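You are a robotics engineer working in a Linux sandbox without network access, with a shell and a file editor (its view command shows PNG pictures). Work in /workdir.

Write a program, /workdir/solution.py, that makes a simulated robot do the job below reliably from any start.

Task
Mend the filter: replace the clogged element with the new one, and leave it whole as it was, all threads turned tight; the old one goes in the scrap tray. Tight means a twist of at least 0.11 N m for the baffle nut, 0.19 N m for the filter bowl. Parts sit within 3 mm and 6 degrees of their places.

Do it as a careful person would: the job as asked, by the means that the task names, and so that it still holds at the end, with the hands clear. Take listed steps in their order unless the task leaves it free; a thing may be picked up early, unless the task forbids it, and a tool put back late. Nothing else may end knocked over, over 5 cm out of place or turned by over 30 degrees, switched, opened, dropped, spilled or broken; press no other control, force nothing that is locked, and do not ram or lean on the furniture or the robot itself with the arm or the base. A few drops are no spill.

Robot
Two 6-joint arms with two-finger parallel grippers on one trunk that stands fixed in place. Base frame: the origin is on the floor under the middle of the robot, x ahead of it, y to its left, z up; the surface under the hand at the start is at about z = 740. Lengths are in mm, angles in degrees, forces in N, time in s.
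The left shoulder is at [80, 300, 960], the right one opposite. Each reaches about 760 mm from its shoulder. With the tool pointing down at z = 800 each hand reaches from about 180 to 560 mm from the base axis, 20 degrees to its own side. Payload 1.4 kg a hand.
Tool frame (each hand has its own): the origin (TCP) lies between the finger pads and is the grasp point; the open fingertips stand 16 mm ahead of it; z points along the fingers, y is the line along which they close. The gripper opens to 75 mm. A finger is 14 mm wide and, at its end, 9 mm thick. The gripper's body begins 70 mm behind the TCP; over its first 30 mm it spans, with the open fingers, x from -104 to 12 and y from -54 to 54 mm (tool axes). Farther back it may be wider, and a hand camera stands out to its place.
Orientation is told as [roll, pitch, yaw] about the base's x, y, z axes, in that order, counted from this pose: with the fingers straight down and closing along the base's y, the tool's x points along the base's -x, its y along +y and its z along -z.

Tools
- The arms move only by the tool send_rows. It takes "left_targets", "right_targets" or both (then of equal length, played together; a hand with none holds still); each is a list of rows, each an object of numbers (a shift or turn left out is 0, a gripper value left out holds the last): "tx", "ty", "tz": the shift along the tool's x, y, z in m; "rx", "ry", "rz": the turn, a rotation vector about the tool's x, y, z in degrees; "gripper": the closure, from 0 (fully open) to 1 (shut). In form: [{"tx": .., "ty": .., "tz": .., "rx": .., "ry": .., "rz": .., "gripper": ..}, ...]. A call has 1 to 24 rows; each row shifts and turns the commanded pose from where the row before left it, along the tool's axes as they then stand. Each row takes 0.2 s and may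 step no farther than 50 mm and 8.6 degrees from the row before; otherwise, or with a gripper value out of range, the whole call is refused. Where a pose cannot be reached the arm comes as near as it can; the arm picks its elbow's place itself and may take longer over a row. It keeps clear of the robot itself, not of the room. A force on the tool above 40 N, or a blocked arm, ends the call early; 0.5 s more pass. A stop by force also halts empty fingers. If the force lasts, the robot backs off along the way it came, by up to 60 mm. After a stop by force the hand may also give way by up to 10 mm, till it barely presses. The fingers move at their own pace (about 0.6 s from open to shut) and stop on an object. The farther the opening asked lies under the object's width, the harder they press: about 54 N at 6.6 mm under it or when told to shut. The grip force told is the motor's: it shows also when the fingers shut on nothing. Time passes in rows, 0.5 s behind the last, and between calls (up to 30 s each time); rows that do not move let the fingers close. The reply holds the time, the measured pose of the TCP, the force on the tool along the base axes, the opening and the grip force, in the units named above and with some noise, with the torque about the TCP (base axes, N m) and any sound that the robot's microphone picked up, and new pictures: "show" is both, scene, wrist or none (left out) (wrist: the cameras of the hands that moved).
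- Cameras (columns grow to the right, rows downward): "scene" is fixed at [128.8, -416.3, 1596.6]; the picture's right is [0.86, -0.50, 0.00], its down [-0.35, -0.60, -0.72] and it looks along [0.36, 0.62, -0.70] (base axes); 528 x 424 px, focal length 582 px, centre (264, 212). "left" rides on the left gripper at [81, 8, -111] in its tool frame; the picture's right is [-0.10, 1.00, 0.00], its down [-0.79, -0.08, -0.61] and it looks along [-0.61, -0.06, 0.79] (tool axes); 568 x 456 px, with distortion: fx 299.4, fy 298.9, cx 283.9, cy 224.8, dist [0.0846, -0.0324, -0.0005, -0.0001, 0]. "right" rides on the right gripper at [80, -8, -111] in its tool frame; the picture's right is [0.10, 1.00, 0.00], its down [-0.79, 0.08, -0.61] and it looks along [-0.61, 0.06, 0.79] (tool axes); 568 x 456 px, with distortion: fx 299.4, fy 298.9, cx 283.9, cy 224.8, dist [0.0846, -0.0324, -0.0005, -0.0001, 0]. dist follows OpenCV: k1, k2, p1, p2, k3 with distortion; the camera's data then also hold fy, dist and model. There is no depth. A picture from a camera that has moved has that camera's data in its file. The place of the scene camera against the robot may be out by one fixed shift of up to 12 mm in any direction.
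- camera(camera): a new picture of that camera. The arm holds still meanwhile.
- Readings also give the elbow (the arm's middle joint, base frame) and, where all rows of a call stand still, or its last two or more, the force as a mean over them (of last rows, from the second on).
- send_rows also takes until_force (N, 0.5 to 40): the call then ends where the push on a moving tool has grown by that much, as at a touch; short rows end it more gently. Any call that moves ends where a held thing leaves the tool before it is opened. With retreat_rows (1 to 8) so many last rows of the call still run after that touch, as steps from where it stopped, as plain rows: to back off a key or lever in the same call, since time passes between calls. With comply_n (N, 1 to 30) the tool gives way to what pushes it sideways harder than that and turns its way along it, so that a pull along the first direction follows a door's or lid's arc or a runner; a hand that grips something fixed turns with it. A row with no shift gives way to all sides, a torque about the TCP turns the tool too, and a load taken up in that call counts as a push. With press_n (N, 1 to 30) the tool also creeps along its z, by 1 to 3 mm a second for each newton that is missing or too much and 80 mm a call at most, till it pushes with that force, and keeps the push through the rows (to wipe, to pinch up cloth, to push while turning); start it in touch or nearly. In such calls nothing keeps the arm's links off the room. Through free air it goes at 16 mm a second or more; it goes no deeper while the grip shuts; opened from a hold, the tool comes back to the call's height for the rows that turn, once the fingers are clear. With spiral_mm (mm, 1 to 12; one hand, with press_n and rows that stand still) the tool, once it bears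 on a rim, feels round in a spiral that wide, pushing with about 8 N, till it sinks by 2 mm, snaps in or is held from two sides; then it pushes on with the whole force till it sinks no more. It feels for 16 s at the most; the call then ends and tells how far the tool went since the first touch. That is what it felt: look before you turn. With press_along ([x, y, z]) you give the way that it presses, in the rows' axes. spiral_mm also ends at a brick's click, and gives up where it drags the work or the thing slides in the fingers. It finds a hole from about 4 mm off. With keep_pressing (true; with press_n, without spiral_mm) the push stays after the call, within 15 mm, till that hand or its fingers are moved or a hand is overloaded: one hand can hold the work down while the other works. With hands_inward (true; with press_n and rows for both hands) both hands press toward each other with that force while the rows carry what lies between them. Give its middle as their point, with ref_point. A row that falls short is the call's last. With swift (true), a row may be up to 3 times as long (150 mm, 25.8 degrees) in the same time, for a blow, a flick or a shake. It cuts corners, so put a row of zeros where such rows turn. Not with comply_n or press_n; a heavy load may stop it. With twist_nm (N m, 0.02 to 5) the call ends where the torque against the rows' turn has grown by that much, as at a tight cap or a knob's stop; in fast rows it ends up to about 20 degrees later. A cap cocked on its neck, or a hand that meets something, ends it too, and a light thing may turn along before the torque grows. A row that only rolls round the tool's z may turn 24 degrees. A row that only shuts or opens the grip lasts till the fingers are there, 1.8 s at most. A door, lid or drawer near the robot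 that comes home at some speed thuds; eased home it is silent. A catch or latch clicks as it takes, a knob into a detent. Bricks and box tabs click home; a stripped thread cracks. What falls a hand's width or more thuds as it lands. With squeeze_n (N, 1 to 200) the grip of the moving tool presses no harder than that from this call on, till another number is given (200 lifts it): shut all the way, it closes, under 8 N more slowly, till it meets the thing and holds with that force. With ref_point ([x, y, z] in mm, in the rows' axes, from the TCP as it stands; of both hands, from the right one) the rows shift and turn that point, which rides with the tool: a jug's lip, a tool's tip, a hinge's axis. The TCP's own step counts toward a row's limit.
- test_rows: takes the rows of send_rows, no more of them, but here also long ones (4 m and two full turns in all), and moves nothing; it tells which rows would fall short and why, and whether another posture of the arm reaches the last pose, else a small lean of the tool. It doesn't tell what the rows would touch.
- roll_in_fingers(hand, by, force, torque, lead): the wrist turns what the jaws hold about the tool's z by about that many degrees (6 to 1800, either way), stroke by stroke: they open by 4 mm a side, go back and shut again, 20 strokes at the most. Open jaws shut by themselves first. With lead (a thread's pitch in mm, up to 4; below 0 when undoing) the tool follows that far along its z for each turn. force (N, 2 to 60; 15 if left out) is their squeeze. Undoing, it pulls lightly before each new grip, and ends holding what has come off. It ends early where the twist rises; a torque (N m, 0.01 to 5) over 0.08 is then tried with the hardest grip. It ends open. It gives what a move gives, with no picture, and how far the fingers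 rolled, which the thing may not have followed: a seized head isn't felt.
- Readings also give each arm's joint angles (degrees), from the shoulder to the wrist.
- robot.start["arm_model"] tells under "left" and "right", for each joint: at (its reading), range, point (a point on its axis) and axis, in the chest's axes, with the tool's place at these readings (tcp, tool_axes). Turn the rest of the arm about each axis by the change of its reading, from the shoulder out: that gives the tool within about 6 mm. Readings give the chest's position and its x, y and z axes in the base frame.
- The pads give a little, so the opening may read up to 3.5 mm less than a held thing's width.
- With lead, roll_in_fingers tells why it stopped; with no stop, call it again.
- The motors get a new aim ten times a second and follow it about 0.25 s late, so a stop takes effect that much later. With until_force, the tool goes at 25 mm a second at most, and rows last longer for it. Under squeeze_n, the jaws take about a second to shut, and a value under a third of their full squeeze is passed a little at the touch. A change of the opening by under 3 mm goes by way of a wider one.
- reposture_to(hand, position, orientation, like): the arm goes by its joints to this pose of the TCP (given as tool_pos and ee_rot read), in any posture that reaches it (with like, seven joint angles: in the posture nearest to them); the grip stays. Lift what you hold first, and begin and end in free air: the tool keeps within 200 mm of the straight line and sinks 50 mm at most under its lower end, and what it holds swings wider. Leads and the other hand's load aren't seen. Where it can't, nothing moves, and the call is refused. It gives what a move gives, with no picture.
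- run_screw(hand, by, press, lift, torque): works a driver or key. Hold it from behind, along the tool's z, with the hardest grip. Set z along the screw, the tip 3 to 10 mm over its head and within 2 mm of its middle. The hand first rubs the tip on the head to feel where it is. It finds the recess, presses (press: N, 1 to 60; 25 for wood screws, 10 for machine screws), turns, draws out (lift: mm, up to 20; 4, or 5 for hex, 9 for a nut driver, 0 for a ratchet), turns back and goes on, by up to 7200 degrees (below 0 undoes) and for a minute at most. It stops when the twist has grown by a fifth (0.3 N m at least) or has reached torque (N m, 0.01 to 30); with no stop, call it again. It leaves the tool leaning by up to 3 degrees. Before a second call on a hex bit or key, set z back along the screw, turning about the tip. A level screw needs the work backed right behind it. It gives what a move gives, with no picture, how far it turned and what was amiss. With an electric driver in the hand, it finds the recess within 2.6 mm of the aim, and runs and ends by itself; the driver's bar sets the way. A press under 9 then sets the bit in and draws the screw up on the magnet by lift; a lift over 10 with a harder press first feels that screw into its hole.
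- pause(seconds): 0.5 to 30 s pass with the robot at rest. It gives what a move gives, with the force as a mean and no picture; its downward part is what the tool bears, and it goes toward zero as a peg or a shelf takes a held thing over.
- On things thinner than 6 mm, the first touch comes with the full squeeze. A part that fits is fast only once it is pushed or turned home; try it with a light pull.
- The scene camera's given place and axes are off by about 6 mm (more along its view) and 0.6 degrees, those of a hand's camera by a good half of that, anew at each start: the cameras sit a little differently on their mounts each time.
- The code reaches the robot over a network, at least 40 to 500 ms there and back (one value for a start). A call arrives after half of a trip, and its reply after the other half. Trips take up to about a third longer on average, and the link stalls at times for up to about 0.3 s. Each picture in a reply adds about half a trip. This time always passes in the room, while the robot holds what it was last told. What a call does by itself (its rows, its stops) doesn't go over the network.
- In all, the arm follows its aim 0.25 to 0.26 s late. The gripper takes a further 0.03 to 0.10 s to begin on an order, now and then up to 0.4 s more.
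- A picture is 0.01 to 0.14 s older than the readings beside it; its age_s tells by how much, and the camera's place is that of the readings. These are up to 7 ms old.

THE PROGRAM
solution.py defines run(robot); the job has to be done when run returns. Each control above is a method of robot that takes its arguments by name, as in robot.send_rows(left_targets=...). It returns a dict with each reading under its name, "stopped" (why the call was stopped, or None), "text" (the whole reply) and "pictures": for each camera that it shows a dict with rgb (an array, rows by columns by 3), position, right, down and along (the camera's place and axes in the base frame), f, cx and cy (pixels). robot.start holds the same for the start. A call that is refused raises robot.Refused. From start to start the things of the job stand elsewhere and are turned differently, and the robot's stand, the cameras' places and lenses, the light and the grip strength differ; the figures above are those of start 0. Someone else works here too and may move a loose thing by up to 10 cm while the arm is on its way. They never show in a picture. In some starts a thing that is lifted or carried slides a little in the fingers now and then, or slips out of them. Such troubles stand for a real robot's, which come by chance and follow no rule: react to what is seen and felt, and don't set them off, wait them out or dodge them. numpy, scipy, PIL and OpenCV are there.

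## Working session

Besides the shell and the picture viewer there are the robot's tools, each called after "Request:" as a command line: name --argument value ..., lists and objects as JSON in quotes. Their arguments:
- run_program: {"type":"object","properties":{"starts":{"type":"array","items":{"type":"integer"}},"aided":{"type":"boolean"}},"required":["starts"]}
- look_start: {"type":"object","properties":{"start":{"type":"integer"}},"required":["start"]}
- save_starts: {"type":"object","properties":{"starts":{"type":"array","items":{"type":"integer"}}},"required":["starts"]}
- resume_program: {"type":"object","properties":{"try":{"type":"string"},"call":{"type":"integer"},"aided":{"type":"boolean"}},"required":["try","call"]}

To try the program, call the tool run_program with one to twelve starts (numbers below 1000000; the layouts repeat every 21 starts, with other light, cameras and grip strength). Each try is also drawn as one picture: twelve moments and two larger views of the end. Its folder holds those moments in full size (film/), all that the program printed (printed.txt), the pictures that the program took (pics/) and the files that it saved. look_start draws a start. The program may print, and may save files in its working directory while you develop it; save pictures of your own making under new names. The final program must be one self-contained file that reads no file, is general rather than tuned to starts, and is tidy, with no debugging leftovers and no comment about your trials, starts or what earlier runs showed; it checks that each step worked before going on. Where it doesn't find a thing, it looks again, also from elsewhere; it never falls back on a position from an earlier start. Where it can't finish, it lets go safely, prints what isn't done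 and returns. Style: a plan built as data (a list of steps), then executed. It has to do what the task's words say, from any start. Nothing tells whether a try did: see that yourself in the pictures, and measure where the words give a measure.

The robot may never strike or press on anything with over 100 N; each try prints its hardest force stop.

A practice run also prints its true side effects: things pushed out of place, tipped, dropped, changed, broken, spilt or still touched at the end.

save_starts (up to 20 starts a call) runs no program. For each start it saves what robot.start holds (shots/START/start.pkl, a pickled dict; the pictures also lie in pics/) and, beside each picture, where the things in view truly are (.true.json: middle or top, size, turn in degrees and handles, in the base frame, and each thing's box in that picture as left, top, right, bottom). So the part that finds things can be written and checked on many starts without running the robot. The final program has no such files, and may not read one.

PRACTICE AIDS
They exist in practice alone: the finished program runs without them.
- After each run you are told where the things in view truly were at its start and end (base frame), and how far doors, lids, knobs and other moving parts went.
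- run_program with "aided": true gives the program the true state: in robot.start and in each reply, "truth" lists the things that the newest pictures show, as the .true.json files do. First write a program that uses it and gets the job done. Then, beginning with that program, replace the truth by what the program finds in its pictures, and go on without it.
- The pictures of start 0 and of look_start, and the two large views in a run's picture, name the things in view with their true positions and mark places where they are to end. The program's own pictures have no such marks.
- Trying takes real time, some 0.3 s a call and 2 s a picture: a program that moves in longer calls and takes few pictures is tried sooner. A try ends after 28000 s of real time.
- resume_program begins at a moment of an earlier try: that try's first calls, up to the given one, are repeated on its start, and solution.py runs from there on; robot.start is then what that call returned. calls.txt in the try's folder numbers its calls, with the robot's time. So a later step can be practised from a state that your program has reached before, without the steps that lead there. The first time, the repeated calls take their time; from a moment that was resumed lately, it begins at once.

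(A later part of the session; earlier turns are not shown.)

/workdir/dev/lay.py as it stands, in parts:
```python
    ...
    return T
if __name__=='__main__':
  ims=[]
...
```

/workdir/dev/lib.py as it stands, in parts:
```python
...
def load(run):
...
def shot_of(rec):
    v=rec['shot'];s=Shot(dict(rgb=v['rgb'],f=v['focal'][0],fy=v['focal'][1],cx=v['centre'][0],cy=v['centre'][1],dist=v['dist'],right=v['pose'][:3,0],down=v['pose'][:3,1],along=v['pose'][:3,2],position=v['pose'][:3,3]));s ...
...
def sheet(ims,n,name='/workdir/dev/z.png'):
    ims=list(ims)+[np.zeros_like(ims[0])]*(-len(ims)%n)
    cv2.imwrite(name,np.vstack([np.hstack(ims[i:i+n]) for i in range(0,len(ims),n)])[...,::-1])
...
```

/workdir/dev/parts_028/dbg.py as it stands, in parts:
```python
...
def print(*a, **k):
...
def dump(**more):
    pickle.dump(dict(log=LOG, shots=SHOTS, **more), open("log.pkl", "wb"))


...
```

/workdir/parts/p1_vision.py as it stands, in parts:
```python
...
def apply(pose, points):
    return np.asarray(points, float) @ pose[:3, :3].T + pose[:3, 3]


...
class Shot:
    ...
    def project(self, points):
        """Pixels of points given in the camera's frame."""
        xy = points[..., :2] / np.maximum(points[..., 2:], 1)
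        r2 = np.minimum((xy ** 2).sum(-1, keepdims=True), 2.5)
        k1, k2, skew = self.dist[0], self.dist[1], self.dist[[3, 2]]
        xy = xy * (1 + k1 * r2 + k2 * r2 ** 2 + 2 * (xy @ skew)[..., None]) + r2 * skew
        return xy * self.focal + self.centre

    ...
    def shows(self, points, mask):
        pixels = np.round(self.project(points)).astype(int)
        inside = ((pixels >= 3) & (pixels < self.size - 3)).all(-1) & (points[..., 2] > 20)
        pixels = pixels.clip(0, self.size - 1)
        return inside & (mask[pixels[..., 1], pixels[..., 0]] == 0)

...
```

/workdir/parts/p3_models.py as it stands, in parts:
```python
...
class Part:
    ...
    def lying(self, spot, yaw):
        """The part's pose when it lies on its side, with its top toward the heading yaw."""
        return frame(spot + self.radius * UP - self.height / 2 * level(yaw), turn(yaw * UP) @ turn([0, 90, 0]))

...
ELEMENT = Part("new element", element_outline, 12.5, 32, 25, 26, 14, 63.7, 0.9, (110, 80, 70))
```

```bash
cd /workdir; sed -n 290,560p parts/p5_job.py
```

```text
            return
        spots = [apply(bench.tray, (x, y, z)) for z in (4, 25) for x in (0, -25, 25) for y in (0, -12, 12)]
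        if not self.set_down(arm, spots, "tray"):
            bench.tray = self.hunt("scrap tray", bench.spot_tray, bench.tray[:3, 3])
            raise Trouble("the tray wasn't where the hand could get at it")
        bench.scrapped.append(part)

    # ---- taking parts off the filter

    def grasp_on_filter(self, arm, part, height, swing=0.0):
        return part.grasp(self.axis + height * UP, arm.radial(self.axis) + swing)

    def reach_for(self, part):
        """Brings the open fingers round a part on the filter, and tells at what height it sits."""
        arm = self.worker
        height = part.seat
        self.travel(arm, hover(self.grasp_on_filter(arm, part, height), 75), jaws=part.opening)
        arm.sync()
        for lift in (30, 0):
            pose = self.on_filter(self.locate(arm, 30), part, height)
            if part.thread and pose is not None:
                height = np.clip(pose[2, 3], part.seat, part.thread.entry)
            arm.move(hover(self.grasp_on_filter(arm, part, height), lift), speed=12)
        self.locate(arm)
        return height

    def regrip(self, part, height, swing):
        """Opens the fingers and swings them round the part; returns the pose for the next grip."""
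        arm = self.worker
        grasp = self.grasp_on_filter(arm, part, height, swing)
        arm.load = None
        arm.move(grasp, jaws=part.opening if arm.width < part.opening - 5 else None)
        return grasp

    def recentre(self, grasp):
        """Between strokes: corrects the readings if enough of the filter shows, and centres the open fingers."""
        self.worker.sync()
        with suppress(Trouble):
            self.locate(self.worker)
        self.worker.trim(np.zeros(3), grasp[:3, 3], within=1.2, tries=2)

    def is_free(self, arm):
        """Pulls lightly at the gripped part, and more where in doubt; one that is off its thread comes along."""
        before = arm.pose
        for lift, fast, free in ((8, -np.inf, 5.5), (16, 4, 7.5), (24, 8, 8)):
            arm.follow([shifted(before, (lift - 4) * UP), shifted(before, lift * UP)])
            rise = arm.pose[2, 3] - before[2, 3]
            note_text(f"rise {rise:.1f}")
            if rise > free:
                return True
            if rise < fast:
                break
        arm.follow([before], wait=1)
        return False

    def unscrew(self, part, height):
        arm, thread = self.worker, part.thread
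        rise = thread.pitch * 2 * SWING / 360
        for stroke in range(int(1.6 * (thread.entry - part.seat) / rise)):
            grasp = self.regrip(part, height, -SWING)
            if stroke % 4 == 0:
                self.recentre(grasp)
            arm.follow(orbit(grasp, self.axis, 2 * SWING, rise), wait=1, jaws=0, squeeze=part.squeeze)
            self.confirm_grip(arm, part)
            height = min(height + rise, thread.entry)
            if height > thread.entry - 1.5:
                arm.take_up(part, frame(self.axis + height * UP))
                if self.is_free(arm):
                    return
        raise Trouble(f"the {part.name} doesn't come off")

    def lift_off(self, arm):
        """Draws a part that is free up the filter's axis, swinging the hand back once it is off its thread."""
        self.bench.mark(arm.load, fitted=False)
        if arm.grips_well and apart(arm.foot, self.axis) < 10:
            clear = max(arm.foot[2] - TABLE, arm.load.seat + 16)
            arm.move(arm.holding_at(self.axis + clear * UP, yaw_of(arm.pose)),
                     arm.holding_at(self.axis + 128 * UP, arm.radial(self.axis)), speed=8)

    def take_off(self, part):
        """Frees a part from the filter and lifts it clear."""
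        arm = self.worker
        if part not in self.bench.fitted:
            return
        height = self.reach_for(part)
        if part.thread:
            self.unscrew(part, height)
        else:
            arm.trim(np.zeros(3), self.grasp_on_filter(arm, part, height)[:3, 3], within=1.0)
            self.close_on(arm, part, frame(self.axis + height * UP))
        self.lift_off(arm)
        with suppress(Trouble):
            self.locate(arm)

    # ---- putting parts on the filter

    def take_off_misfit(self, part):
        if self.misfit is part:
            self.take_off(part)
            self.misfit = None

    def foot_of(self, arm, reach=14, firm=True):
        """Looks at the held part and the filter; tells where the part's foot is from the filter's origin."""
        self.locate(arm, reach, firm)
        note_text(f"foot {arm.foot - self.axis}")
        note_truth(self.robot)
        if not arm.grips_well:
            raise Trouble(f"the {arm.load.name} has shifted in the fingers")
        return arm.foot - self.axis

    def centre_at(self, arm, height, yaw, within):
        """Lowers the held part to just over that height and brings it onto the filter's axis."""
        arm.move(arm.holding_at(self.axis + (height + 2) * UP, yaw), speed=5)
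        for _ in range(3):
            foot = self.foot_of(arm)
            if norm(foot[:2]) < within:
                return
            if norm(foot[:2]) > 12:
                raise Trouble(f"the {arm.load.name} has caught on the filter")
            arm.trim(arm.grip[:3, 3], self.axis + min(foot[2], height + 2) * UP, tries=1)

    def feel_in(self, arm, yaw):
        """Sinks the held part, and slides it across the axis under a light push till it has dropped in.

        The picture tells least along the line of sight, so the slides keep near that line.
        """
        part = arm.load
        rest = part.thread.entry if part.thread else part.seat
        arm.sink(self.foot_of(arm)[2] - rest + 1.5)
        for overshoot in (3, 4, 5, 6, None):
            foot = self.foot_of(arm)
            off = foot * [1, 1, 0]
            if norm(off) < 2.5 and foot[2] < rest + part.slack + 0.7 * (overshoot is None):
                return True
            if norm(off) > 5 or overshoot is None:
                return False
            way = off + 0.7 * np.sign(off @ level(yaw)) * level(yaw)
            middle = self.axis + max(rest, foot[2] - 2) * UP
            arm.follow([arm.holding_at(middle - way / norm(way) * beyond, yaw)
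                        for beyond in np.linspace(0, overshoot, 4)], push=1.0)

    def start_thread(self, arm, yaw):
        """Turns the seated part under a light push; tells whether its thread has taken."""
        start = arm.holding_at(self.axis + arm.load.thread.entry * UP, yaw)
        arm.follow(orbit(start, self.axis, arm.radial(self.axis) - SWING - yaw), push=2.0)
        return not self.is_free(arm)

    def put_on(self, part):
        """Lowers the held part onto the filter till it rests there, centred, or its thread has taken."""
        arm = self.holder(part)
        if arm is None:
            return
        if part.thread:
            self.worker = arm
        radial = arm.radial(self.axis)
        yaw = radial + (10 if part.thread else np.clip(wrapped(heading(self.bench.filter[:3, 0]) - radial), -25, 25))
        self.travel(arm, hover(arm.holding_at(self.axis + 70 * UP, yaw), 80))
        arm.sync()
        self.foot_of(arm, 30, firm=False)
        arm.move(arm.holding_at(self.axis + 132 * UP, yaw), speed=12, wait=0)
        for stages in [part.stages] + [part.stages[-1:]] * 3:
            for height in stages:
                self.centre_at(arm, height, yaw, 1.4 if height == stages[-1] else 2.5)
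            if self.feel_in(arm, yaw) and (not part.thread or self.start_thread(arm, yaw)):
                self.bench.mark(part, fitted=True)
                return
            above = self.axis + (stages[-1] + 6) * UP
            arm.move(*[arm.holding_at(above, to) for to in (yaw_of(arm.pose), yaw)], speed=5)
        raise Trouble(f"the {part.name} doesn't go into its place")

    def run_down(self, part):
        """Turns the part down, with a grip so light that it slips before the thread could strip."""
        arm, thread = self.worker, part.thread
        drop = thread.pitch * 2 * SWING / 360
        height = thread.entry - drop / 2 if arm.load else self.reach_for(part)
        for stroke in range(int((height - part.seat) / drop - 0.6)):
            grasp = self.regrip(part, height, SWING)
            if stroke % 4 == 0:
                self.recentre(grasp)
            arm.follow(orbit(grasp, self.axis, -2 * SWING, -drop), jaws=0, squeeze=10)
            self.confirm_grip(arm, part)
            height -= drop
            if arm.twist > 0.15:
                return

    def tighten(self, part):
        """Turns on in short steps till the thread resists with the full torque."""
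        arm = self.worker
        for _ in range(7):
            grasp = self.regrip(part, part.seat + 0.5, SWING)
            self.recentre(grasp)
            arm.jaws(0, part.squeeze)
            self.confirm_grip(arm, part)
            left = 2 * SWING
            while left > 0:
                step = min(18 if arm.twist < 0.1 else 8 if arm.twist < 0.2 else 4, left)
                poses = orbit(grasp, self.axis, -step)
                arm.follow(poses, wait=3)
                grasp, left = poses[-1], left - step
                if arm.twist > part.thread.torque:
                    return
        self.misfit = part
        raise Trouble(f"the {part.name} doesn't get tight")

    def leave_seated(self, part):
        """Lets go of a part on the filter and sees that it sits in its place."""
        arm = self.active
        arm.let_go(part.opening)
        if part.thread:
            self.regrip(part, part.seat + 1, 0)
        arm.move(hover(arm.pose, 14), speed=8)
        pose = self.on_filter(self.locate(arm), part, part.seat)
        note_text(f"seated {None if pose is None else pose[:3, 3]}")
        note_truth(self.robot)
        if pose is None or norm(pose[:2, 3]) > 2.5 or abs(pose[2, 3] - part.seat) > 2:
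            self.misfit = part
            raise Trouble(f"the {part.name} doesn't sit in its place")

    # ---- after a trouble

    def recover(self):
        """Frees the hand at work, keeping hold of what is loose and letting go of what is fast."""
        arm = self.active
        if arm is None:
            return
        arm.read(self.robot.pause(seconds=1))
        arm.sync()
        part = arm.load
        if part and arm.width < part.width - 7:
            self.lost, arm.load = part, None
            self.bench.spots[part] = np.r_[arm.pose[:2, 3], TABLE]
        elif part:
            arm.look()
            if apart(arm.foot, self.axis) < 10 and arm.foot[2] < TABLE + 122:
                if self.is_free(arm):
                    self.lift_off(arm)
                else:
                    self.bench.mark(part, fitted=True)
                    arm.load = None
        if arm.load is None:
            arm.jaws(min(max(arm.width + 25, 55), 75))
            if apart(arm.pose[:3, 3], self.axis) < 25:
                arm.move(tool_at(arm.pose[:3, 3], arm.radial(self.axis), TILT))

    def trace(self):
        """Finds where a part went that is not in the fingers: back onto the filter, or onto the table."""
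        part, bench, arm = self.lost, self.bench, self.worker
        if part is None:
            return
        self.travel(arm, hover(self.grasp_on_filter(arm, part, part.seat), 75), jaws=75)
        bench.mark(part, fitted=self.on_filter(self.locate(arm, 30), part, part.seat + 3) is not None)
        if part in bench.fitted:
            self.misfit = part
            bench.spots.pop(part, None)
        else:
            self.find(part)
        self.lost = None

    def finish(self):
        """Stands down what a hand still holds, and takes the hand away."""
        for arm in self.arms:
            if arm.load:
                self.set_aside(arm.load)
        if self.active:
            self.rest(self.active)
```

```bash
cd /workdir; cat dev/lib.py dev/tr.py dev/tl.py dev/lg.sh dev/res.sh dev/ed.py; ls runs | tail -30
```

```text
import pickle,sys,glob
for f in sorted(glob.glob('/workdir/parts/p*.py'))+['/workdir/parts/dbg.py']: exec(compile(open(f).read(),f,'exec'))
class Fake:
    def __init__(s,start): s.start=start
def start_of(n): return pickle.load(open(f'/workdir/shots/{n}/start.pkl','rb'))
def load(run):
    p=glob.glob(f'/workdir/runs/{run}/log.pkl') or glob.glob(f'/workdir/runs/{run}*/log.pkl')
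    d=pickle.load(open(p[0],'rb'))
    b=p[0].replace('log.pkl','shots.bin')
    if os.path.exists(b):
        f=open(b,'rb')
        for r in d['shots']:
            a,h=pickle.load(f);r['shot']['rgb']=cv2.imdecode(a,-1);r['shot']['hidden']=cv2.imdecode(h,-1)
    return d
def shot_of(rec):
    v=rec['shot'];s=Shot(dict(rgb=v['rgb'],f=v['focal'][0],fy=v['focal'][1],cx=v['centre'][0],cy=v['centre'][1],dist=v['dist'],right=v['pose'][:3,0],down=v['pose'][:3,1],along=v['pose'][:3,2],position=v['pose'][:3,3]));s.hidden=v['hidden'];return s
def draw(rgb,Es,k=3,box=None,txt=''):
    im=cv2.resize((255*(rgb/255)**.7).astype(np.uint8),None,fx=k,fy=k,interpolation=cv2.INTER_CUBIC)
    for uv,col in Es:
        for p in uv:
            if np.abs(p).max()<2000: cv2.circle(im,tuple(np.round(((p+.5)*k-.5)*8).astype(int)),7,col,-1,cv2.LINE_AA,3)
    im=im if box is None else im[int(box[1]*k):int(box[3]*k),int(box[0]*k):int(box[2]*k)].copy()
    cv2.putText(im,txt,(3,14),0,.5,(255,255,0),1);return im
def sheet(ims,n,name='/workdir/dev/z.png'):
    ims=list(ims)+[np.zeros_like(ims[0])]*(-len(ims)%n)
    cv2.imwrite(name,np.vstack([np.hstack(ims[i:i+n]) for i in range(0,len(ims),n)])[...,::-1])
def dots(debug):
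    if debug is None: return []
    a,b,g=debug;return [(a[g],(0,255,0)),(a[~g],(255,0,0))]
# tr.py : sheet of the last picture before each listed trouble:  run:nth[:back] ...
import sys,re;sys.path.insert(0,'/workdir/dev')
from lib import *
ims=[];k=float(sys.argv[2]);box=eval(sys.argv[3])
for a in sys.argv[4:]:
    run,n,*back=a.split(':');d=load(run)
    if n[0]=='#': idx=int(n[1:])
    else:
        L=open(f'/workdir/runs/{run}/debug.txt').read().split('\n')
        j=[i for i,l in enumerate(L) if l.startswith('Trouble')][int(n)]
        t=float(next(re.search(r't=([\d.]+)',l).group(1) for l in L[j::-1] if re.search(r' t=([\d.]+)',l)))
        idx=max(i for i,r in enumerate(d['shots']) if r['time']<=t+.01)-int(back[0] if back else 0)
    r=d['shots'][idx]
    ims.append(draw(r['shot']['rgb'],[e for f in r['fits'] for e in dots(f[2])],k,box,f"{run[4:]} #{idx} t={r['time']} "+' '.join('%.2f'%f[3] for f in r['fits'][:3])))
sheet(ims,int(sys.argv[1]))
# tl.py run name first last : truth of a part by shot
import sys;sys.path.insert(0,'/workdir/dev')
from lib import *
d=pickle.load(open(f'/workdir/runs/{sys.argv[1]}/log.pkl','rb'))
for i in range(int(sys.argv[3]),min(int(sys.argv[4]),len(d['shots']))):
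    r=d['shots'][i];print(i,r['time'],r['side'][0],r['pose'][:3,3].round(),'tilt %.0f yaw %.0f'%(tilt_of(r['pose']),yaw_of(r['pose'])),'w',r['width'],[(t['centre'],t['tilt'],t['yaw']) for t in r['truth'] if t['name']==sys.argv[2] and 'centre' in t],'%.2f'%max([0]+[f[3] for f in r['fits'] if f[0]=='near']))
# lg.sh run pattern before after [nth]
f=/workdir/runs/$1/debug.txt
n=$(grep -n -E "$2" $f | sed -n "${5:-1}p" | cut -d: -f1)
sed -n "$((n-$3)),$((n+$4))p" $f | grep -v CHECKPOINT | sed 's/  */ /g' | cut -c1-${W:-170}
# res.sh rundir checkpoint : make a program that resumes at a checkpoint
cd /workdir; cat > dev/e12.py <<EE


def run(robot):
    robot = Spy(robot)
    try:
        job = resume("$1/cp_$2.pkl", robot)
        first, name = "$2".split("_", 1)
        first = int(first)
        step = PLAN[first]
        k = next(i for i, a in enumerate(step.actions) if name.startswith(a.__name__))
        try:
            for action in step.actions[k:]:
                note_action(job, step, action)
                action(job, *step.parts)
        except Trouble as t:
            print("Trouble", t)
            job.recover(); job.trace()
            first -= 1
        for step in PLAN[first + 1:${3:-99}]:
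            if not carry_out(job, step):
                print("FAILED", step.name)
                break
    finally:
        dump()
EE
sh dev/mk.sh $4 dev/e12.py; grep "CHECKPOINT $2 " runs/$1/debug.txt
P1,P2,P3,P4,P5,P6=['/workdir/parts/'+n for n in ('p1_vision.py','p2_arm.py','p3_models.py','p4_bench.py','p5_job.py','p6_plan.py')]
def sub(path, old, new, count=1):
    s=open(path).read(); assert s.count(old)==count, (path, s.count(old), old); open(path,'w').write(s.replace(old,new))
025_start14
025_start5
025_start7
026_start0
026_start10
026_start11
026_start13
026_start4
026_start5
026_start7
026_start9
027_start2
028_start12
028_start15
028_start16
028_start17
028_start18
028_start19
028_start20
028_start21
028_start25
028_start26
028_start6
028_start8
029_start0
029_start1
029_start4
029_start5
029_start7
029_start9
```

```bash
cd /workdir; for s in 0 1 4 5 7 9; do echo "--- $s"; grep -E "^(Trouble|The |found|    found|Not done|FAILED)" runs/029_start$s/debug.txt | cut -c1-150; done; python3 dev/tl.py 029_start0 element 8 30
```

```text
--- 0
    found new element at [518.9   17.47 740.17] axis [0. 0. 1.]
The drop ('new element', 0) at [375.  40. 740.] tilt -22
Trouble at 'drop new element 0': dropped on purpose.
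    found new element at [374.68  32.2  741.21] axis [-0.28 -0.96  0.  ]
    found new element at [375.91  34.32 739.39] axis [-0.27 -0.96  0.  ]
Trouble at 'drop new element 0': the new element has been moved.
    found new element at [374.66  31.77 741.34] axis [-0.29 -0.96  0.  ]
Trouble at 'drop new element 0': the new element doesn't stand where it was put.
Trouble at 'drop new element 0': the new element can't be found.
Trouble at 'drop new element 0': the new element can't be found.
Trouble at 'drop new element 0': the new element can't be found.
Not done: drop new element 0; drop new element 1; drop new element 2; aside; off bowl; drop bowl 0; drop bowl 1; drop bowl 2; aside; off baffle nut; d
--- 1
    found new element at [461.57  57.68 738.76] axis [0. 0. 1.]
The new element is back in the hand: (array([-2.66,  0.1 , 26.15]), 30)
The drop ('new element', 1) at [525. 160. 740.] tilt 72
Trouble at 'drop new element 1': dropped on purpose.
    found new element at [514.6  167.02 742.38] axis [-0.83 -0.56  0.  ]
    found new element at [514.6  166.81 741.11] axis [-0.82 -0.57  0.  ]
    found new element at [ 352.7  -232.19  738.1 ] axis [0. 0. 1.]
Trouble at 'drop new element 1': a pose is out of the left arm's reach.
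The new element is back in the hand: (array([-1.67, -0.23, 29.91]), 30)
The drop ('new element', 2) at [350.  30. 740.] tilt 10
Trouble at 'drop new element 2': dropped on purpose.
    found new element at [328.52  64.46 735.47] axis [ 0.49 -0.87  0.  ]
    found new element at [327.83  64.28 736.61] axis [ 0.49 -0.87  0.  ]
Trouble at 'drop new element 2': the new element doesn't stand where it was put.
Trouble at 'drop new element 2': the new element can't be found.
Trouble at 'drop new element 2': the new element can't be found.
    found new element at [340.88  73.21 739.18] axis [1.   0.09 0.  ]
Trouble at 'drop new element 2': the new element doesn't stand where it was put.
    found new element at [390.73  36.09 739.18] axis [ 0.78 -0.62  0.  ]
Trouble at 'drop new element 2': the new element has been moved.
Not done: drop new element 2; aside; off bowl; drop bowl 0; drop bowl 1; drop bowl 2; aside; off baffle nut; drop baffle nut 0; drop baffle nut 1; asi
--- 4
    found new element at [572.25   2.33 738.4 ] axis [0. 0. 1.]
The drop ('new element', 0) at [375. 125. 740.] tilt -22
Trouble at 'drop new element 0': dropped on purpose.
    found new element at [381.38 116.72 734.22] axis [ 0.28 -0.96  0.  ]
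Trouble at 'drop new element 0': the new element can't be found.
    found new element at [381.18 116.6  734.12] axis [ 0.29 -0.96  0.  ]
Trouble at 'drop new element 0': the new element doesn't stand where it was put.
    found new element at [382.27  86.07 734.27] axis [-0.27  0.96  0.  ]
Trouble at 'drop new element 0': the new element has been moved.
Trouble at 'drop new element 0': the new element can't be found.
    found new element at [378.25  -7.19 740.86] axis [0.52 0.85 0.  ]
Trouble at 'drop new element 0': the new element doesn't stand where it was put.
Not done: drop new element 0; drop new element 1; drop new element 2; aside; off bowl; drop bowl 0; drop bowl 1; drop bowl 2; aside; off baffle nut; d
--- 5
    found new element at [ 557.13 -242.37  739.48] axis [0. 0. 1.]
The drop ('new element', 0) at [385. -65. 740.] tilt -22
Trouble at 'drop new element 0': dropped on purpose.
    found new element at [389.9  -79.09 735.4 ] axis [ 0.95 -0.31  0.  ]
    found new element at [390.15 -79.74 735.34] axis [ 0.95 -0.32  0.  ]
    found new element at [371.73 -76.82 740.42] axis [0. 0. 1.]
The new element is back in the hand: (array([-2.49,  0.5 , 25.93]), 34)
The drop ('new element', 1) at [390.  75. 740.] tilt 72
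Trouble at 'drop new element 1': dropped on purpose.
    found new element at [386.17  74.76 735.63] axis [ 0.94 -0.34  0.  ]
    found new element at [385.84  74.71 735.91] axis [ 0.94 -0.34  0.  ]
Trouble at 'drop new element 1': the new element has been moved.
    found new element at [386.32  73.32 731.79] axis [ 0.95 -0.32  0.  ]
Trouble at 'drop new element 1': the new element has been moved.
    found new element at [385.78  73.46 732.39] axis [ 0.94 -0.33  0.  ]
Trouble at 'drop new element 1': the new element has been moved.
    found new element at [385.65  73.22 732.42] axis [ 0.94 -0.34  0.  ]
Trouble at 'drop new element 1': the new element has been moved.
    found new element at [384.2   75.49 737.22] axis [ 0.95 -0.32  0.  ]
    found new element at [382.64 -66.98 741.27] axis [0. 0. 1.]
The new element is back in the hand: (array([-2.22,  0.06, 26.97]), 29)
The drop ('new element', 2) at [380. 105. 740.] tilt 10
Trouble at 'drop new element 2': dropped on purpose.
Trouble at 'drop new element 2': the new element can't be found.
Trouble at 'drop new element 2': the new element can't be found.
Trouble at 'drop new element 2': the new element can't be found.
    found new element at [352.4  131.97 734.1 ] axis [-0.71  0.7   0.  ]
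    found new element at [352.76 131.14 735.86] axis [ 0.71 -0.7   0.  ]
Trouble at 'drop new element 2': the new element doesn't stand where it was put.
    found new element at [380.56 103.15 738.55] axis [-0.23  0.97  0.  ]
Trouble at 'drop new element 2': the new element has been moved.
Not done: drop new element 2; aside; off bowl; drop bowl 0; drop bowl 1; drop bowl 2; aside; off baffle nut; drop baffle nut 0; drop baffle nut 1; asi
--- 7
    found new element at [ 454.27 -175.84  740.72] axis [0. 0. 1.]
The drop ('new element', 0) at [ 410. -100.  740.] tilt -22
Trouble at 'drop new element 0': dropped on purpose.
    found new element at [ 410.07 -100.77  737.56] axis [ 0.11 -0.99  0.  ]
    found new element at [ 411.15 -101.96  736.28] axis [ 0.1  -0.99  0.  ]
Trouble at 'drop new element 0': the new element has been moved.
    found new element at [ 411.08 -101.72  736.89] axis [ 0.1 -1.   0. ]
Trouble at 'drop new element 0': the new element has been moved.
    found new element at [ 408.33 -100.29  734.68] axis [-0.07  1.    0.  ]
Trouble at 'drop new element 0': the new element has been moved.
    found new element at [ 408.92 -100.28  734.9 ] axis [ 0.07 -1.    0.  ]
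Trouble at 'drop new element 0': the new element has been moved.
    found new element at [ 410.82 -101.21  737.39] axis [ 0.11 -0.99  0.  ]
Trouble at 'drop new element 0': the new element has been moved.
Not done: drop new element 0; drop new element 1; drop new element 2; aside; off bowl; drop bowl 0; drop bowl 1; drop bowl 2; aside; off baffle nut; d
--- 9
    found new element at [ 373.52 -178.87  738.94] axis [0. 0. 1.]
The drop ('new element', 0) at [370.  50. 740.] tilt -22
Trouble at 'drop new element 0': dropped on purpose.
    found new element at [377.56  58.36 736.31] axis [-0.86 -0.51  0.  ]
    found new element at [377.46  56.49 738.46] axis [0.87 0.5  0.  ]
    found new element at [368.44  61.14 739.59] axis [0. 0. 1.]
The new element is back in the hand: (array([-1.66,  0.1 , 27.47]), 29)
The drop ('new element', 1) at [490. 145. 740.] tilt 72
Trouble at 'drop new element 1': dropped on purpose.
Trouble at 'drop new element 1': the new element can't be found.
    found new element at [487.89 165.23 736.94] axis [-0.34  0.94  0.  ]
    found new element at [490.1  155.07 734.43] axis [ 0.4  -0.92  0.  ]
Trouble at 'drop new element 1': the new element doesn't stand where it was put.
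Trouble at 'drop new element 1': the new element can't be found.
Trouble at 'drop new element 1': the new element can't be found.
    found new element at [348.31  55.3  735.87] axis [0.99 0.12 0.  ]
Trouble at 'drop new element 1': the new element doesn't stand where it was put.
Not done: drop new element 1; drop new element 2; aside; off bowl; drop bowl 0; drop bowl 1; drop bowl 2; aside; off baffle nut; drop baffle nut 0; dr
8 45.5 l [496.   4. 807.] tilt 30 yaw 28 w 54.1 [([517.0, 20.0, 756.0], 0, -23.0)] 0.84
9 48.6 l [516.  15. 772.] tilt 30 yaw 28 w 54.1 [([517.0, 20.0, 756.0], 0, -23.0)] 0.93
10 57.8 l [514.  17. 785.] tilt 30 yaw 28 w 24.2 [([514.0, 23.0, 773.0], 2, -22.0)] 0.83
11 81.3 l [457. 135. 901.] tilt 30 yaw -23 w 75.0 [([374.0, 35.0, 753.0], 90, 165.0)] 0.20
12 85.0 l [298. 107. 987.] tilt 15 yaw -39 w 75.0 [([374.0, 35.0, 753.0], 90, 165.0)] 0.53
13 98.2 l [264.  76. 990.] tilt 15 yaw -48 w 75.0 [([374.0, 35.0, 753.0], 90, 165.0)] 0.48
14 109.7 l [360. 146. 987.] tilt 15 yaw -27 w 75.0 [([374.0, 35.0, 753.0], 90, 165.0)] 0.57
15 122.5 l [376.  -1. 988.] tilt 15 yaw -43 w 75.0 [([374.0, 35.0, 753.0], 90, 165.0)] 0.55
16 141.0 r [279.  92. 989.] tilt 15 yaw 60 w 75.0 [([374.0, 35.0, 753.0], 90, 165.0)] 0.53
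17 160.3 l [464. 178. 990.] tilt 15 yaw -16 w 75.0 [([374.0, 35.0, 753.0], 90, 165.0)] 0.53
18 174.0 l [280. -95. 991.] tilt 15 yaw -60 w 75.0 [([374.0, 35.0, 753.0], 90, 165.0)] 0.82
19 186.7 l [349. 280. 990.] tilt 15 yaw -4 w 75.0 [([374.0, 35.0, 753.0], 90, 165.0)] 0.66
20 201.7 r [ 462. -179.  989.] tilt 15 yaw 16 w 75.0 [([374.0, 35.0, 753.0], 90, 165.0)] 0.69
21 215.7 r [ 352. -256.  992.] tilt 15 yaw 9 w 75.0 [([374.0, 35.0, 753.0], 90, 165.0)] 0.84
22 228.2 r [305. -41. 990.] tilt 15 yaw 46 w 75.0 [([374.0, 35.0, 753.0], 90, 165.0)] 0.73
23 241.4 r [264. -75. 994.] tilt 15 yaw 47 w 75.0 [([374.0, 35.0, 753.0], 90, 165.0)] 0.80
24 262.9 l [375.  41. 875.] tilt -24 yaw 75 w 53.6 [([374.0, 35.0, 753.0], 90, 165.0)] 0.47
25 273.0 l [299.  98. 990.] tilt 15 yaw -40 w 74.9 [([374.0, 35.0, 753.0], 90, 165.0)] 0.58
26 287.1 l [265.  73. 993.] tilt 15 yaw -48 w 74.9 [([374.0, 35.0, 753.0], 90, 165.0)] 0.48
27 301.9 l [360. 146. 988.] tilt 15 yaw -27 w 74.9 [([374.0, 35.0, 753.0], 90, 165.0)] 0.56
28 315.9 l [378.  -3. 990.] tilt 15 yaw -43 w 74.9 [([374.0, 35.0, 753.0], 90, 165.0)] 0.50
29 329.3 l [462. 180. 989.] tilt 15 yaw -16 w 74.9 [([374.0, 35.0, 753.0], 90, 165.0)] 0.50
```

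```bash
cd /workdir; python3 dev/tr.py 3 1 0,0,568,456 029_start0:#12 029_start0:#13 029_start0:#14 029_start0:#15 029_start0:#16 029_start0:#17
```

```text
(no output)
```

View /workdir/dev/z.png

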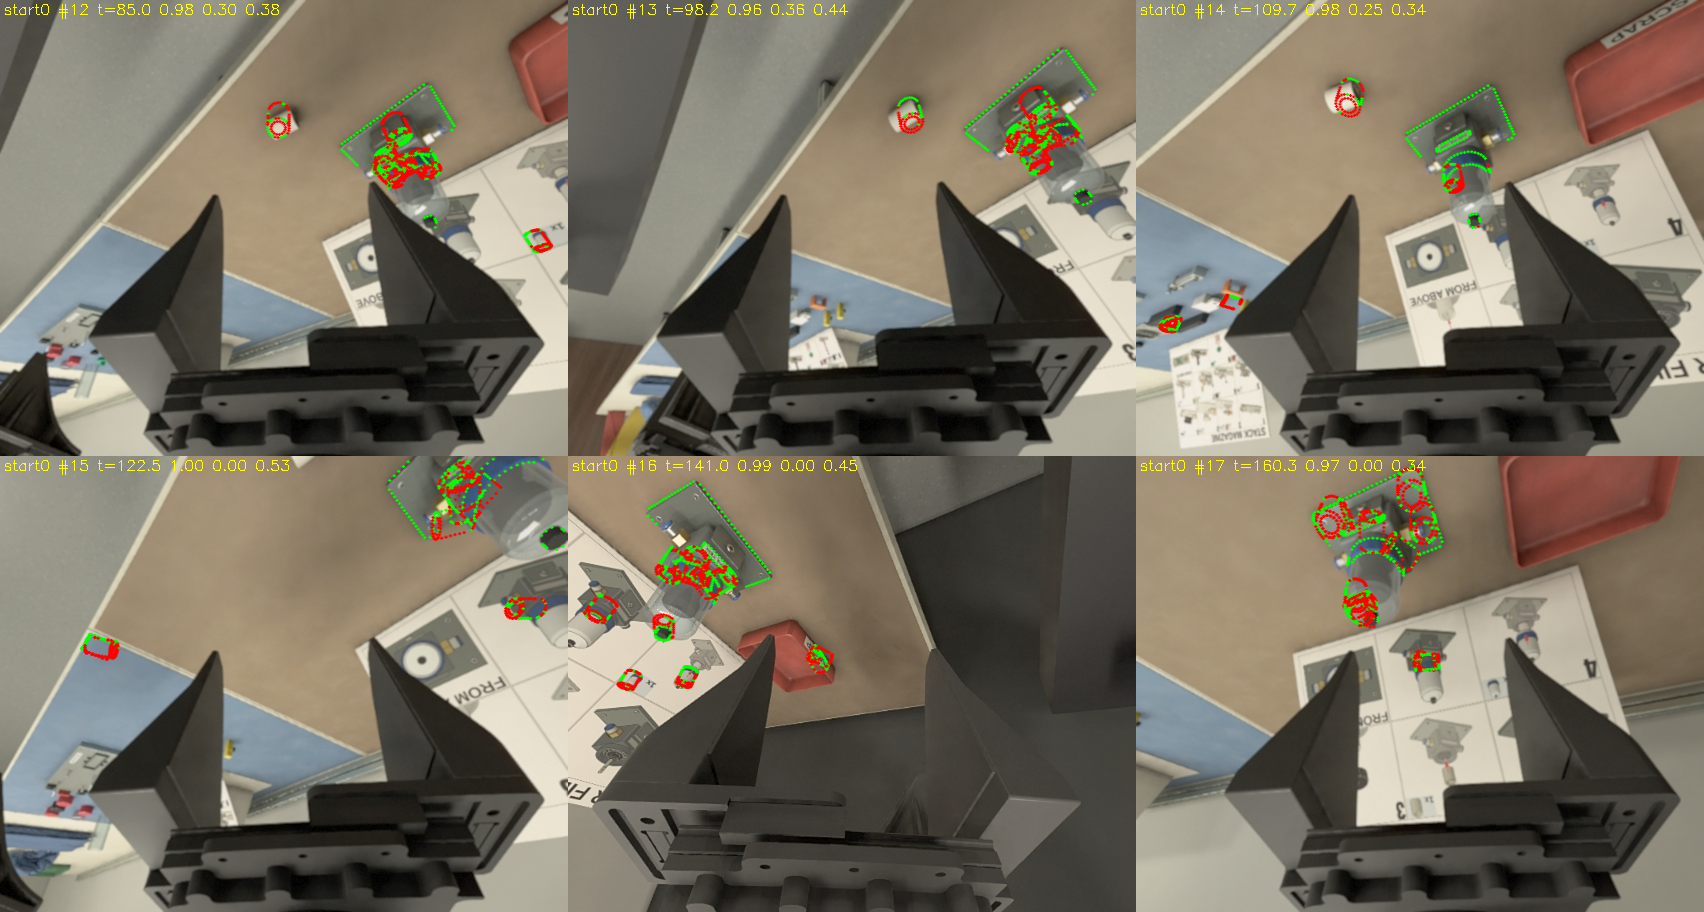

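```bash
cd /workdir; cat > dev/ly.py <<'E'
import sys;sys.path.insert(0,'/workdir/dev')
from lib import *
def lying_cases(runs,name,part):
    out=[]
    for run in runs:
        d=load(run)
        for i,r in enumerate(d['shots']):
            t=[t for t in r['truth'] or [] if t['name']==name and 'centre' in t]
            if not t or abs(t[0]['tilt']-90)>3 or t[0]['centre'][2]>740+part.radius+2: continue
            s=shot_of(r);c=np.array(t[0]['centre'])
            if s.shows(apply(inv(s.pose),c[None]),s.hidden)[0]: out.append((run,i,r,t[0]))
    return out
if __name__=='__main__':
    cs=lying_cases(['029_start%d'%k for k in (0,1,4,5,7,9)],'element',ELEMENT)
    print(len(cs));pickle.dump(cs,open('/tmp/lying.pkl','wb'))
    ims=[]
    for run,i,r,t in cs[::max(1,len(cs)//40)][:40]:
        s=shot_of(r);c=apply(inv(s.pose),np.array(t['centre']));u=s.project(c);h=int(45*300/c[2])
        rgb=cv2.copyMakeBorder(s.rgb,200,200,200,200,0)[int(u[1])+200-h:int(u[1])+200+h,int(u[0])+200-h:int(u[0])+200+h]
        im=cv2.resize(rgb,(220,220),interpolation=cv2.INTER_CUBIC);cv2.putText(im,f"{run[9:]} #{i} d{c[2]:.0f}",(3,14),0,.5,(255,255,0),1);ims.append(im)
    sheet(ims,8)
E
python3 dev/ly.py
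```

```text
245
```

View /workdir/dev/z.png

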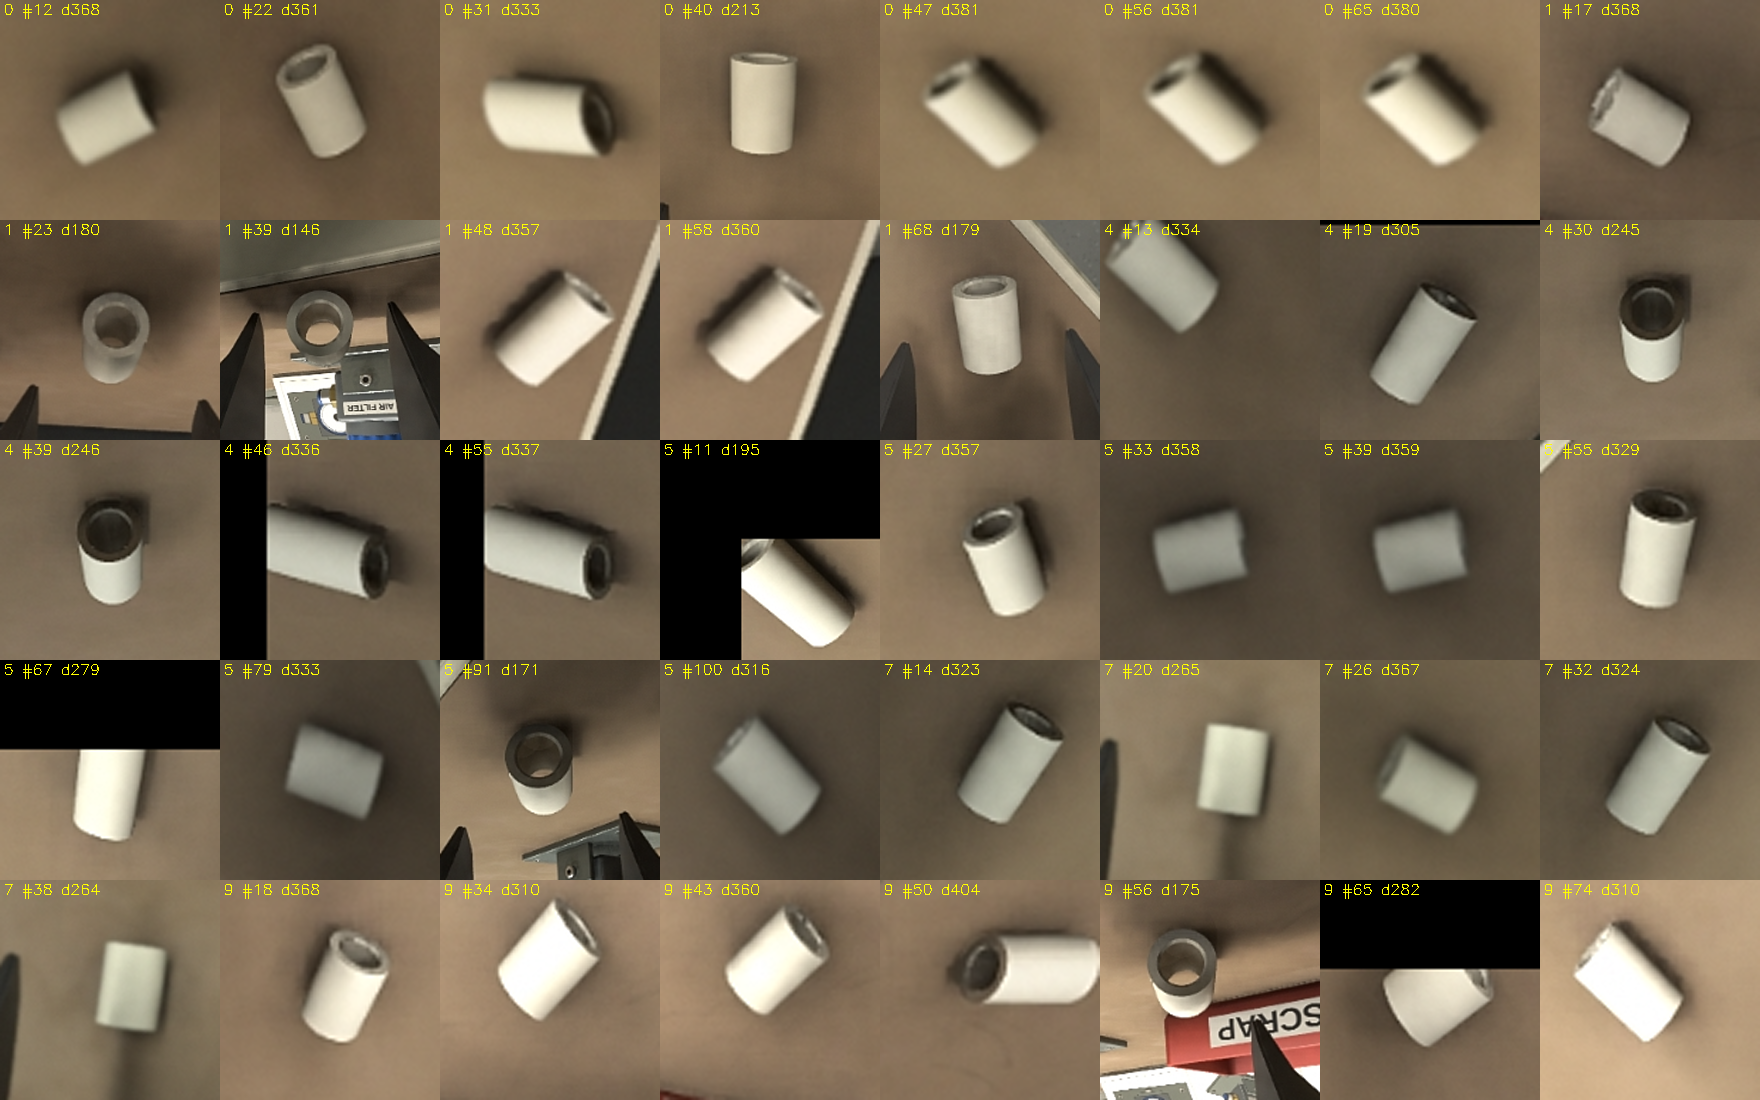

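```bash
cd /workdir; for r in 029_start0:2 029_start1:3 029_start4:2 029_start9:3; do run=${r%:*}; echo "--- $run"; W=190 sh dev/lg.sh $run "doesn't stand" 400 0 1 | grep -v "^ fit" | tail -32; done
```

```text
--- 029_start0
--- 029_start1
--- 029_start4
--- 029_start9sed: invalid option -- '1'
Usage: sed [OPTION]... {script-only-if-no-other-script} [input-file]...

  -n, --quiet, --silent
                 suppress automatic printing of pattern space
      --debug
                 annotate program execution
  -e script, --expression=script
                 add the script to the commands to be executed
  -f script-file, --file=script-file
                 add the contents of script-file to the commands to be executed
  --follow-symlinks
                 follow symlinks when processing in place
  -i[SUFFIX], --in-place[=SUFFIX]
                 edit files in place (makes backup if SUFFIX supplied)
  -l N, --line-length=N
                 specify the desired line-wrap length for the 'l' command
  --posix
                 disable all GNU extensions.
  -E, -r, --regexp-extended
                 use extended regular expressions in the script
                 (for portability use POSIX -E).
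  -s, --separate
                 consider files as separate rather than as a single,
                 continuous long stream.
      --sandbox
                 operate in sandbox mode (disable e/r/w commands).
  -u, --unbuffered
                 load minimal amounts of data from the input files and flush
                 the output buffers more often
  -z, --null-data
                 separate lines by NUL characters
      --help     display this help and exit
      --version  output version information and exit

If no -e, --expression, -f, or --file option is given, then the first
non-option argument is taken as the sed script to interpret.  All
remaining arguments are names of input files; if no input files are
specified, then the standard input is read.

GNU sed home page: <https://www.gnu.org/software/sed/>.
General help using GNU software: <https://www.gnu.org/gethelp/>.
sed: invalid option -- '1'
Usage: sed [OPTION]... {script-only-if-no-other-script} [input-file]...

  -n, --quiet, --silent
                 suppress automatic printing of pattern space
      --debug
                 annotate program execution
  -e script, --expression=script
                 add the script to the commands to be executed
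  -f script-file, --file=script-file
                 add the contents of script-file to the commands to be executed
  --follow-symlinks
                 follow symlinks when processing in place
  -i[SUFFIX], --in-place[=SUFFIX]
                 edit files in place (makes backup if SUFFIX supplied)
  -l N, --line-length=N
                 specify the desired line-wrap length for the 'l' command
  --posix
                 disable all GNU extensions.
  -E, -r, --regexp-extended
                 use extended regular expressions in the script
                 (for portability use POSIX -E).
  -s, --separate
                 consider files as separate rather than as a single,
                 continuous long stream.
      --sandbox
                 operate in sandbox mode (disable e/r/w commands).
  -u, --unbuffered
                 load minimal amounts of data from the input files and flush
                 the output buffers more often
  -z, --null-data
                 separate lines by NUL characters
      --help     display this help and exit
      --version  output version information and exit

If no -e, --expression, -f, or --file option is given, then the first
non-option argument is taken as the sed script to interpret.  All
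remaining arguments are names of input files; if no input files are
specified, then the standard input is read.

GNU sed home page: <https://www.gnu.org/software/sed/>.
General help using GNU software: <https://www.gnu.org/gethelp/>.
sed: invalid option -- '1'
Usage: sed [OPTION]... {script-only-if-no-other-script} [input-file]...

  -n, --quiet, --silent
                 suppress automatic printing of pattern space
      --debug
                 annotate program execution
  -e script, --expression=script
                 add the script to the commands to be executed
  -f script-file, --file=script-file
                 add the contents of script-file to the commands to be executed
  --follow-symlinks
                 follow symlinks when processing in place
  -i[SUFFIX], --in-place[=SUFFIX]
                 edit files in place (makes backup if SUFFIX supplied)
  -l N, --line-length=N
                 specify the desired line-wrap length for the 'l' command
  --posix
                 disable all GNU extensions.
  -E, -r, --regexp-extended
                 use extended regular expressions in the script
                 (for portability use POSIX -E).
  -s, --separate
                 consider files as separate rather than as a single,
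                 continuous long stream.
      --sandbox
                 operate in sandbox mode (disable e/r/w commands).
  -u, --unbuffered
                 load minimal amounts of data from the input files and flush
                 the output buffers more often
  -z, --null-data
                 separate lines by NUL characters
      --help     display this help and exit
      --version  output version information and exit

If no -e, --expression, -f, or --file option is given, then the first
non-option argument is taken as the sed script to interpret.  All
remaining arguments are names of input files; if no input files are
specified, then the standard input is read.

GNU sed home page: <https://www.gnu.org/software/sed/>.
General help using GNU software: <https://www.gnu.org/gethelp/>.
sed: invalid option -- '7'
Usage: sed [OPTION]... {script-only-if-no-other-script} [input-file]...

  -n, --quiet, --silent
                 suppress automatic printing of pattern space
      --debug
                 annotate program execution
  -e script, --expression=script
                 add the script to the commands to be executed
  -f script-file, --file=script-file
                 add the contents of script-file to the commands to be executed
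  --follow-symlinks
                 follow symlinks when processing in place
  -i[SUFFIX], --in-place[=SUFFIX]
                 edit files in place (makes backup if SUFFIX supplied)
  -l N, --line-length=N
                 specify the desired line-wrap length for the 'l' command
  --posix
                 disable all GNU extensions.
  -E, -r, --regexp-extended
                 use extended regular expressions in the script
                 (for portability use POSIX -E).
  -s, --separate
                 consider files as separate rather than as a single,
                 continuous long stream.
      --sandbox
                 operate in sandbox mode (disable e/r/w commands).
  -u, --unbuffered
                 load minimal amounts of data from the input files and flush
                 the output buffers more often
  -z, --null-data
                 separate lines by NUL characters
      --help     display this help and exit
      --version  output version information and exit

If no -e, --expression, -f, or --file option is given, then the first
non-option argument is taken as the sed script to interpret.  All
remaining arguments are names of input files; if no input files are
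specified, then the standard input is read.

GNU sed home page: <https://www.gnu.org/software/sed/>.
General help using GNU software: <https://www.gnu.org/gethelp/>.
```

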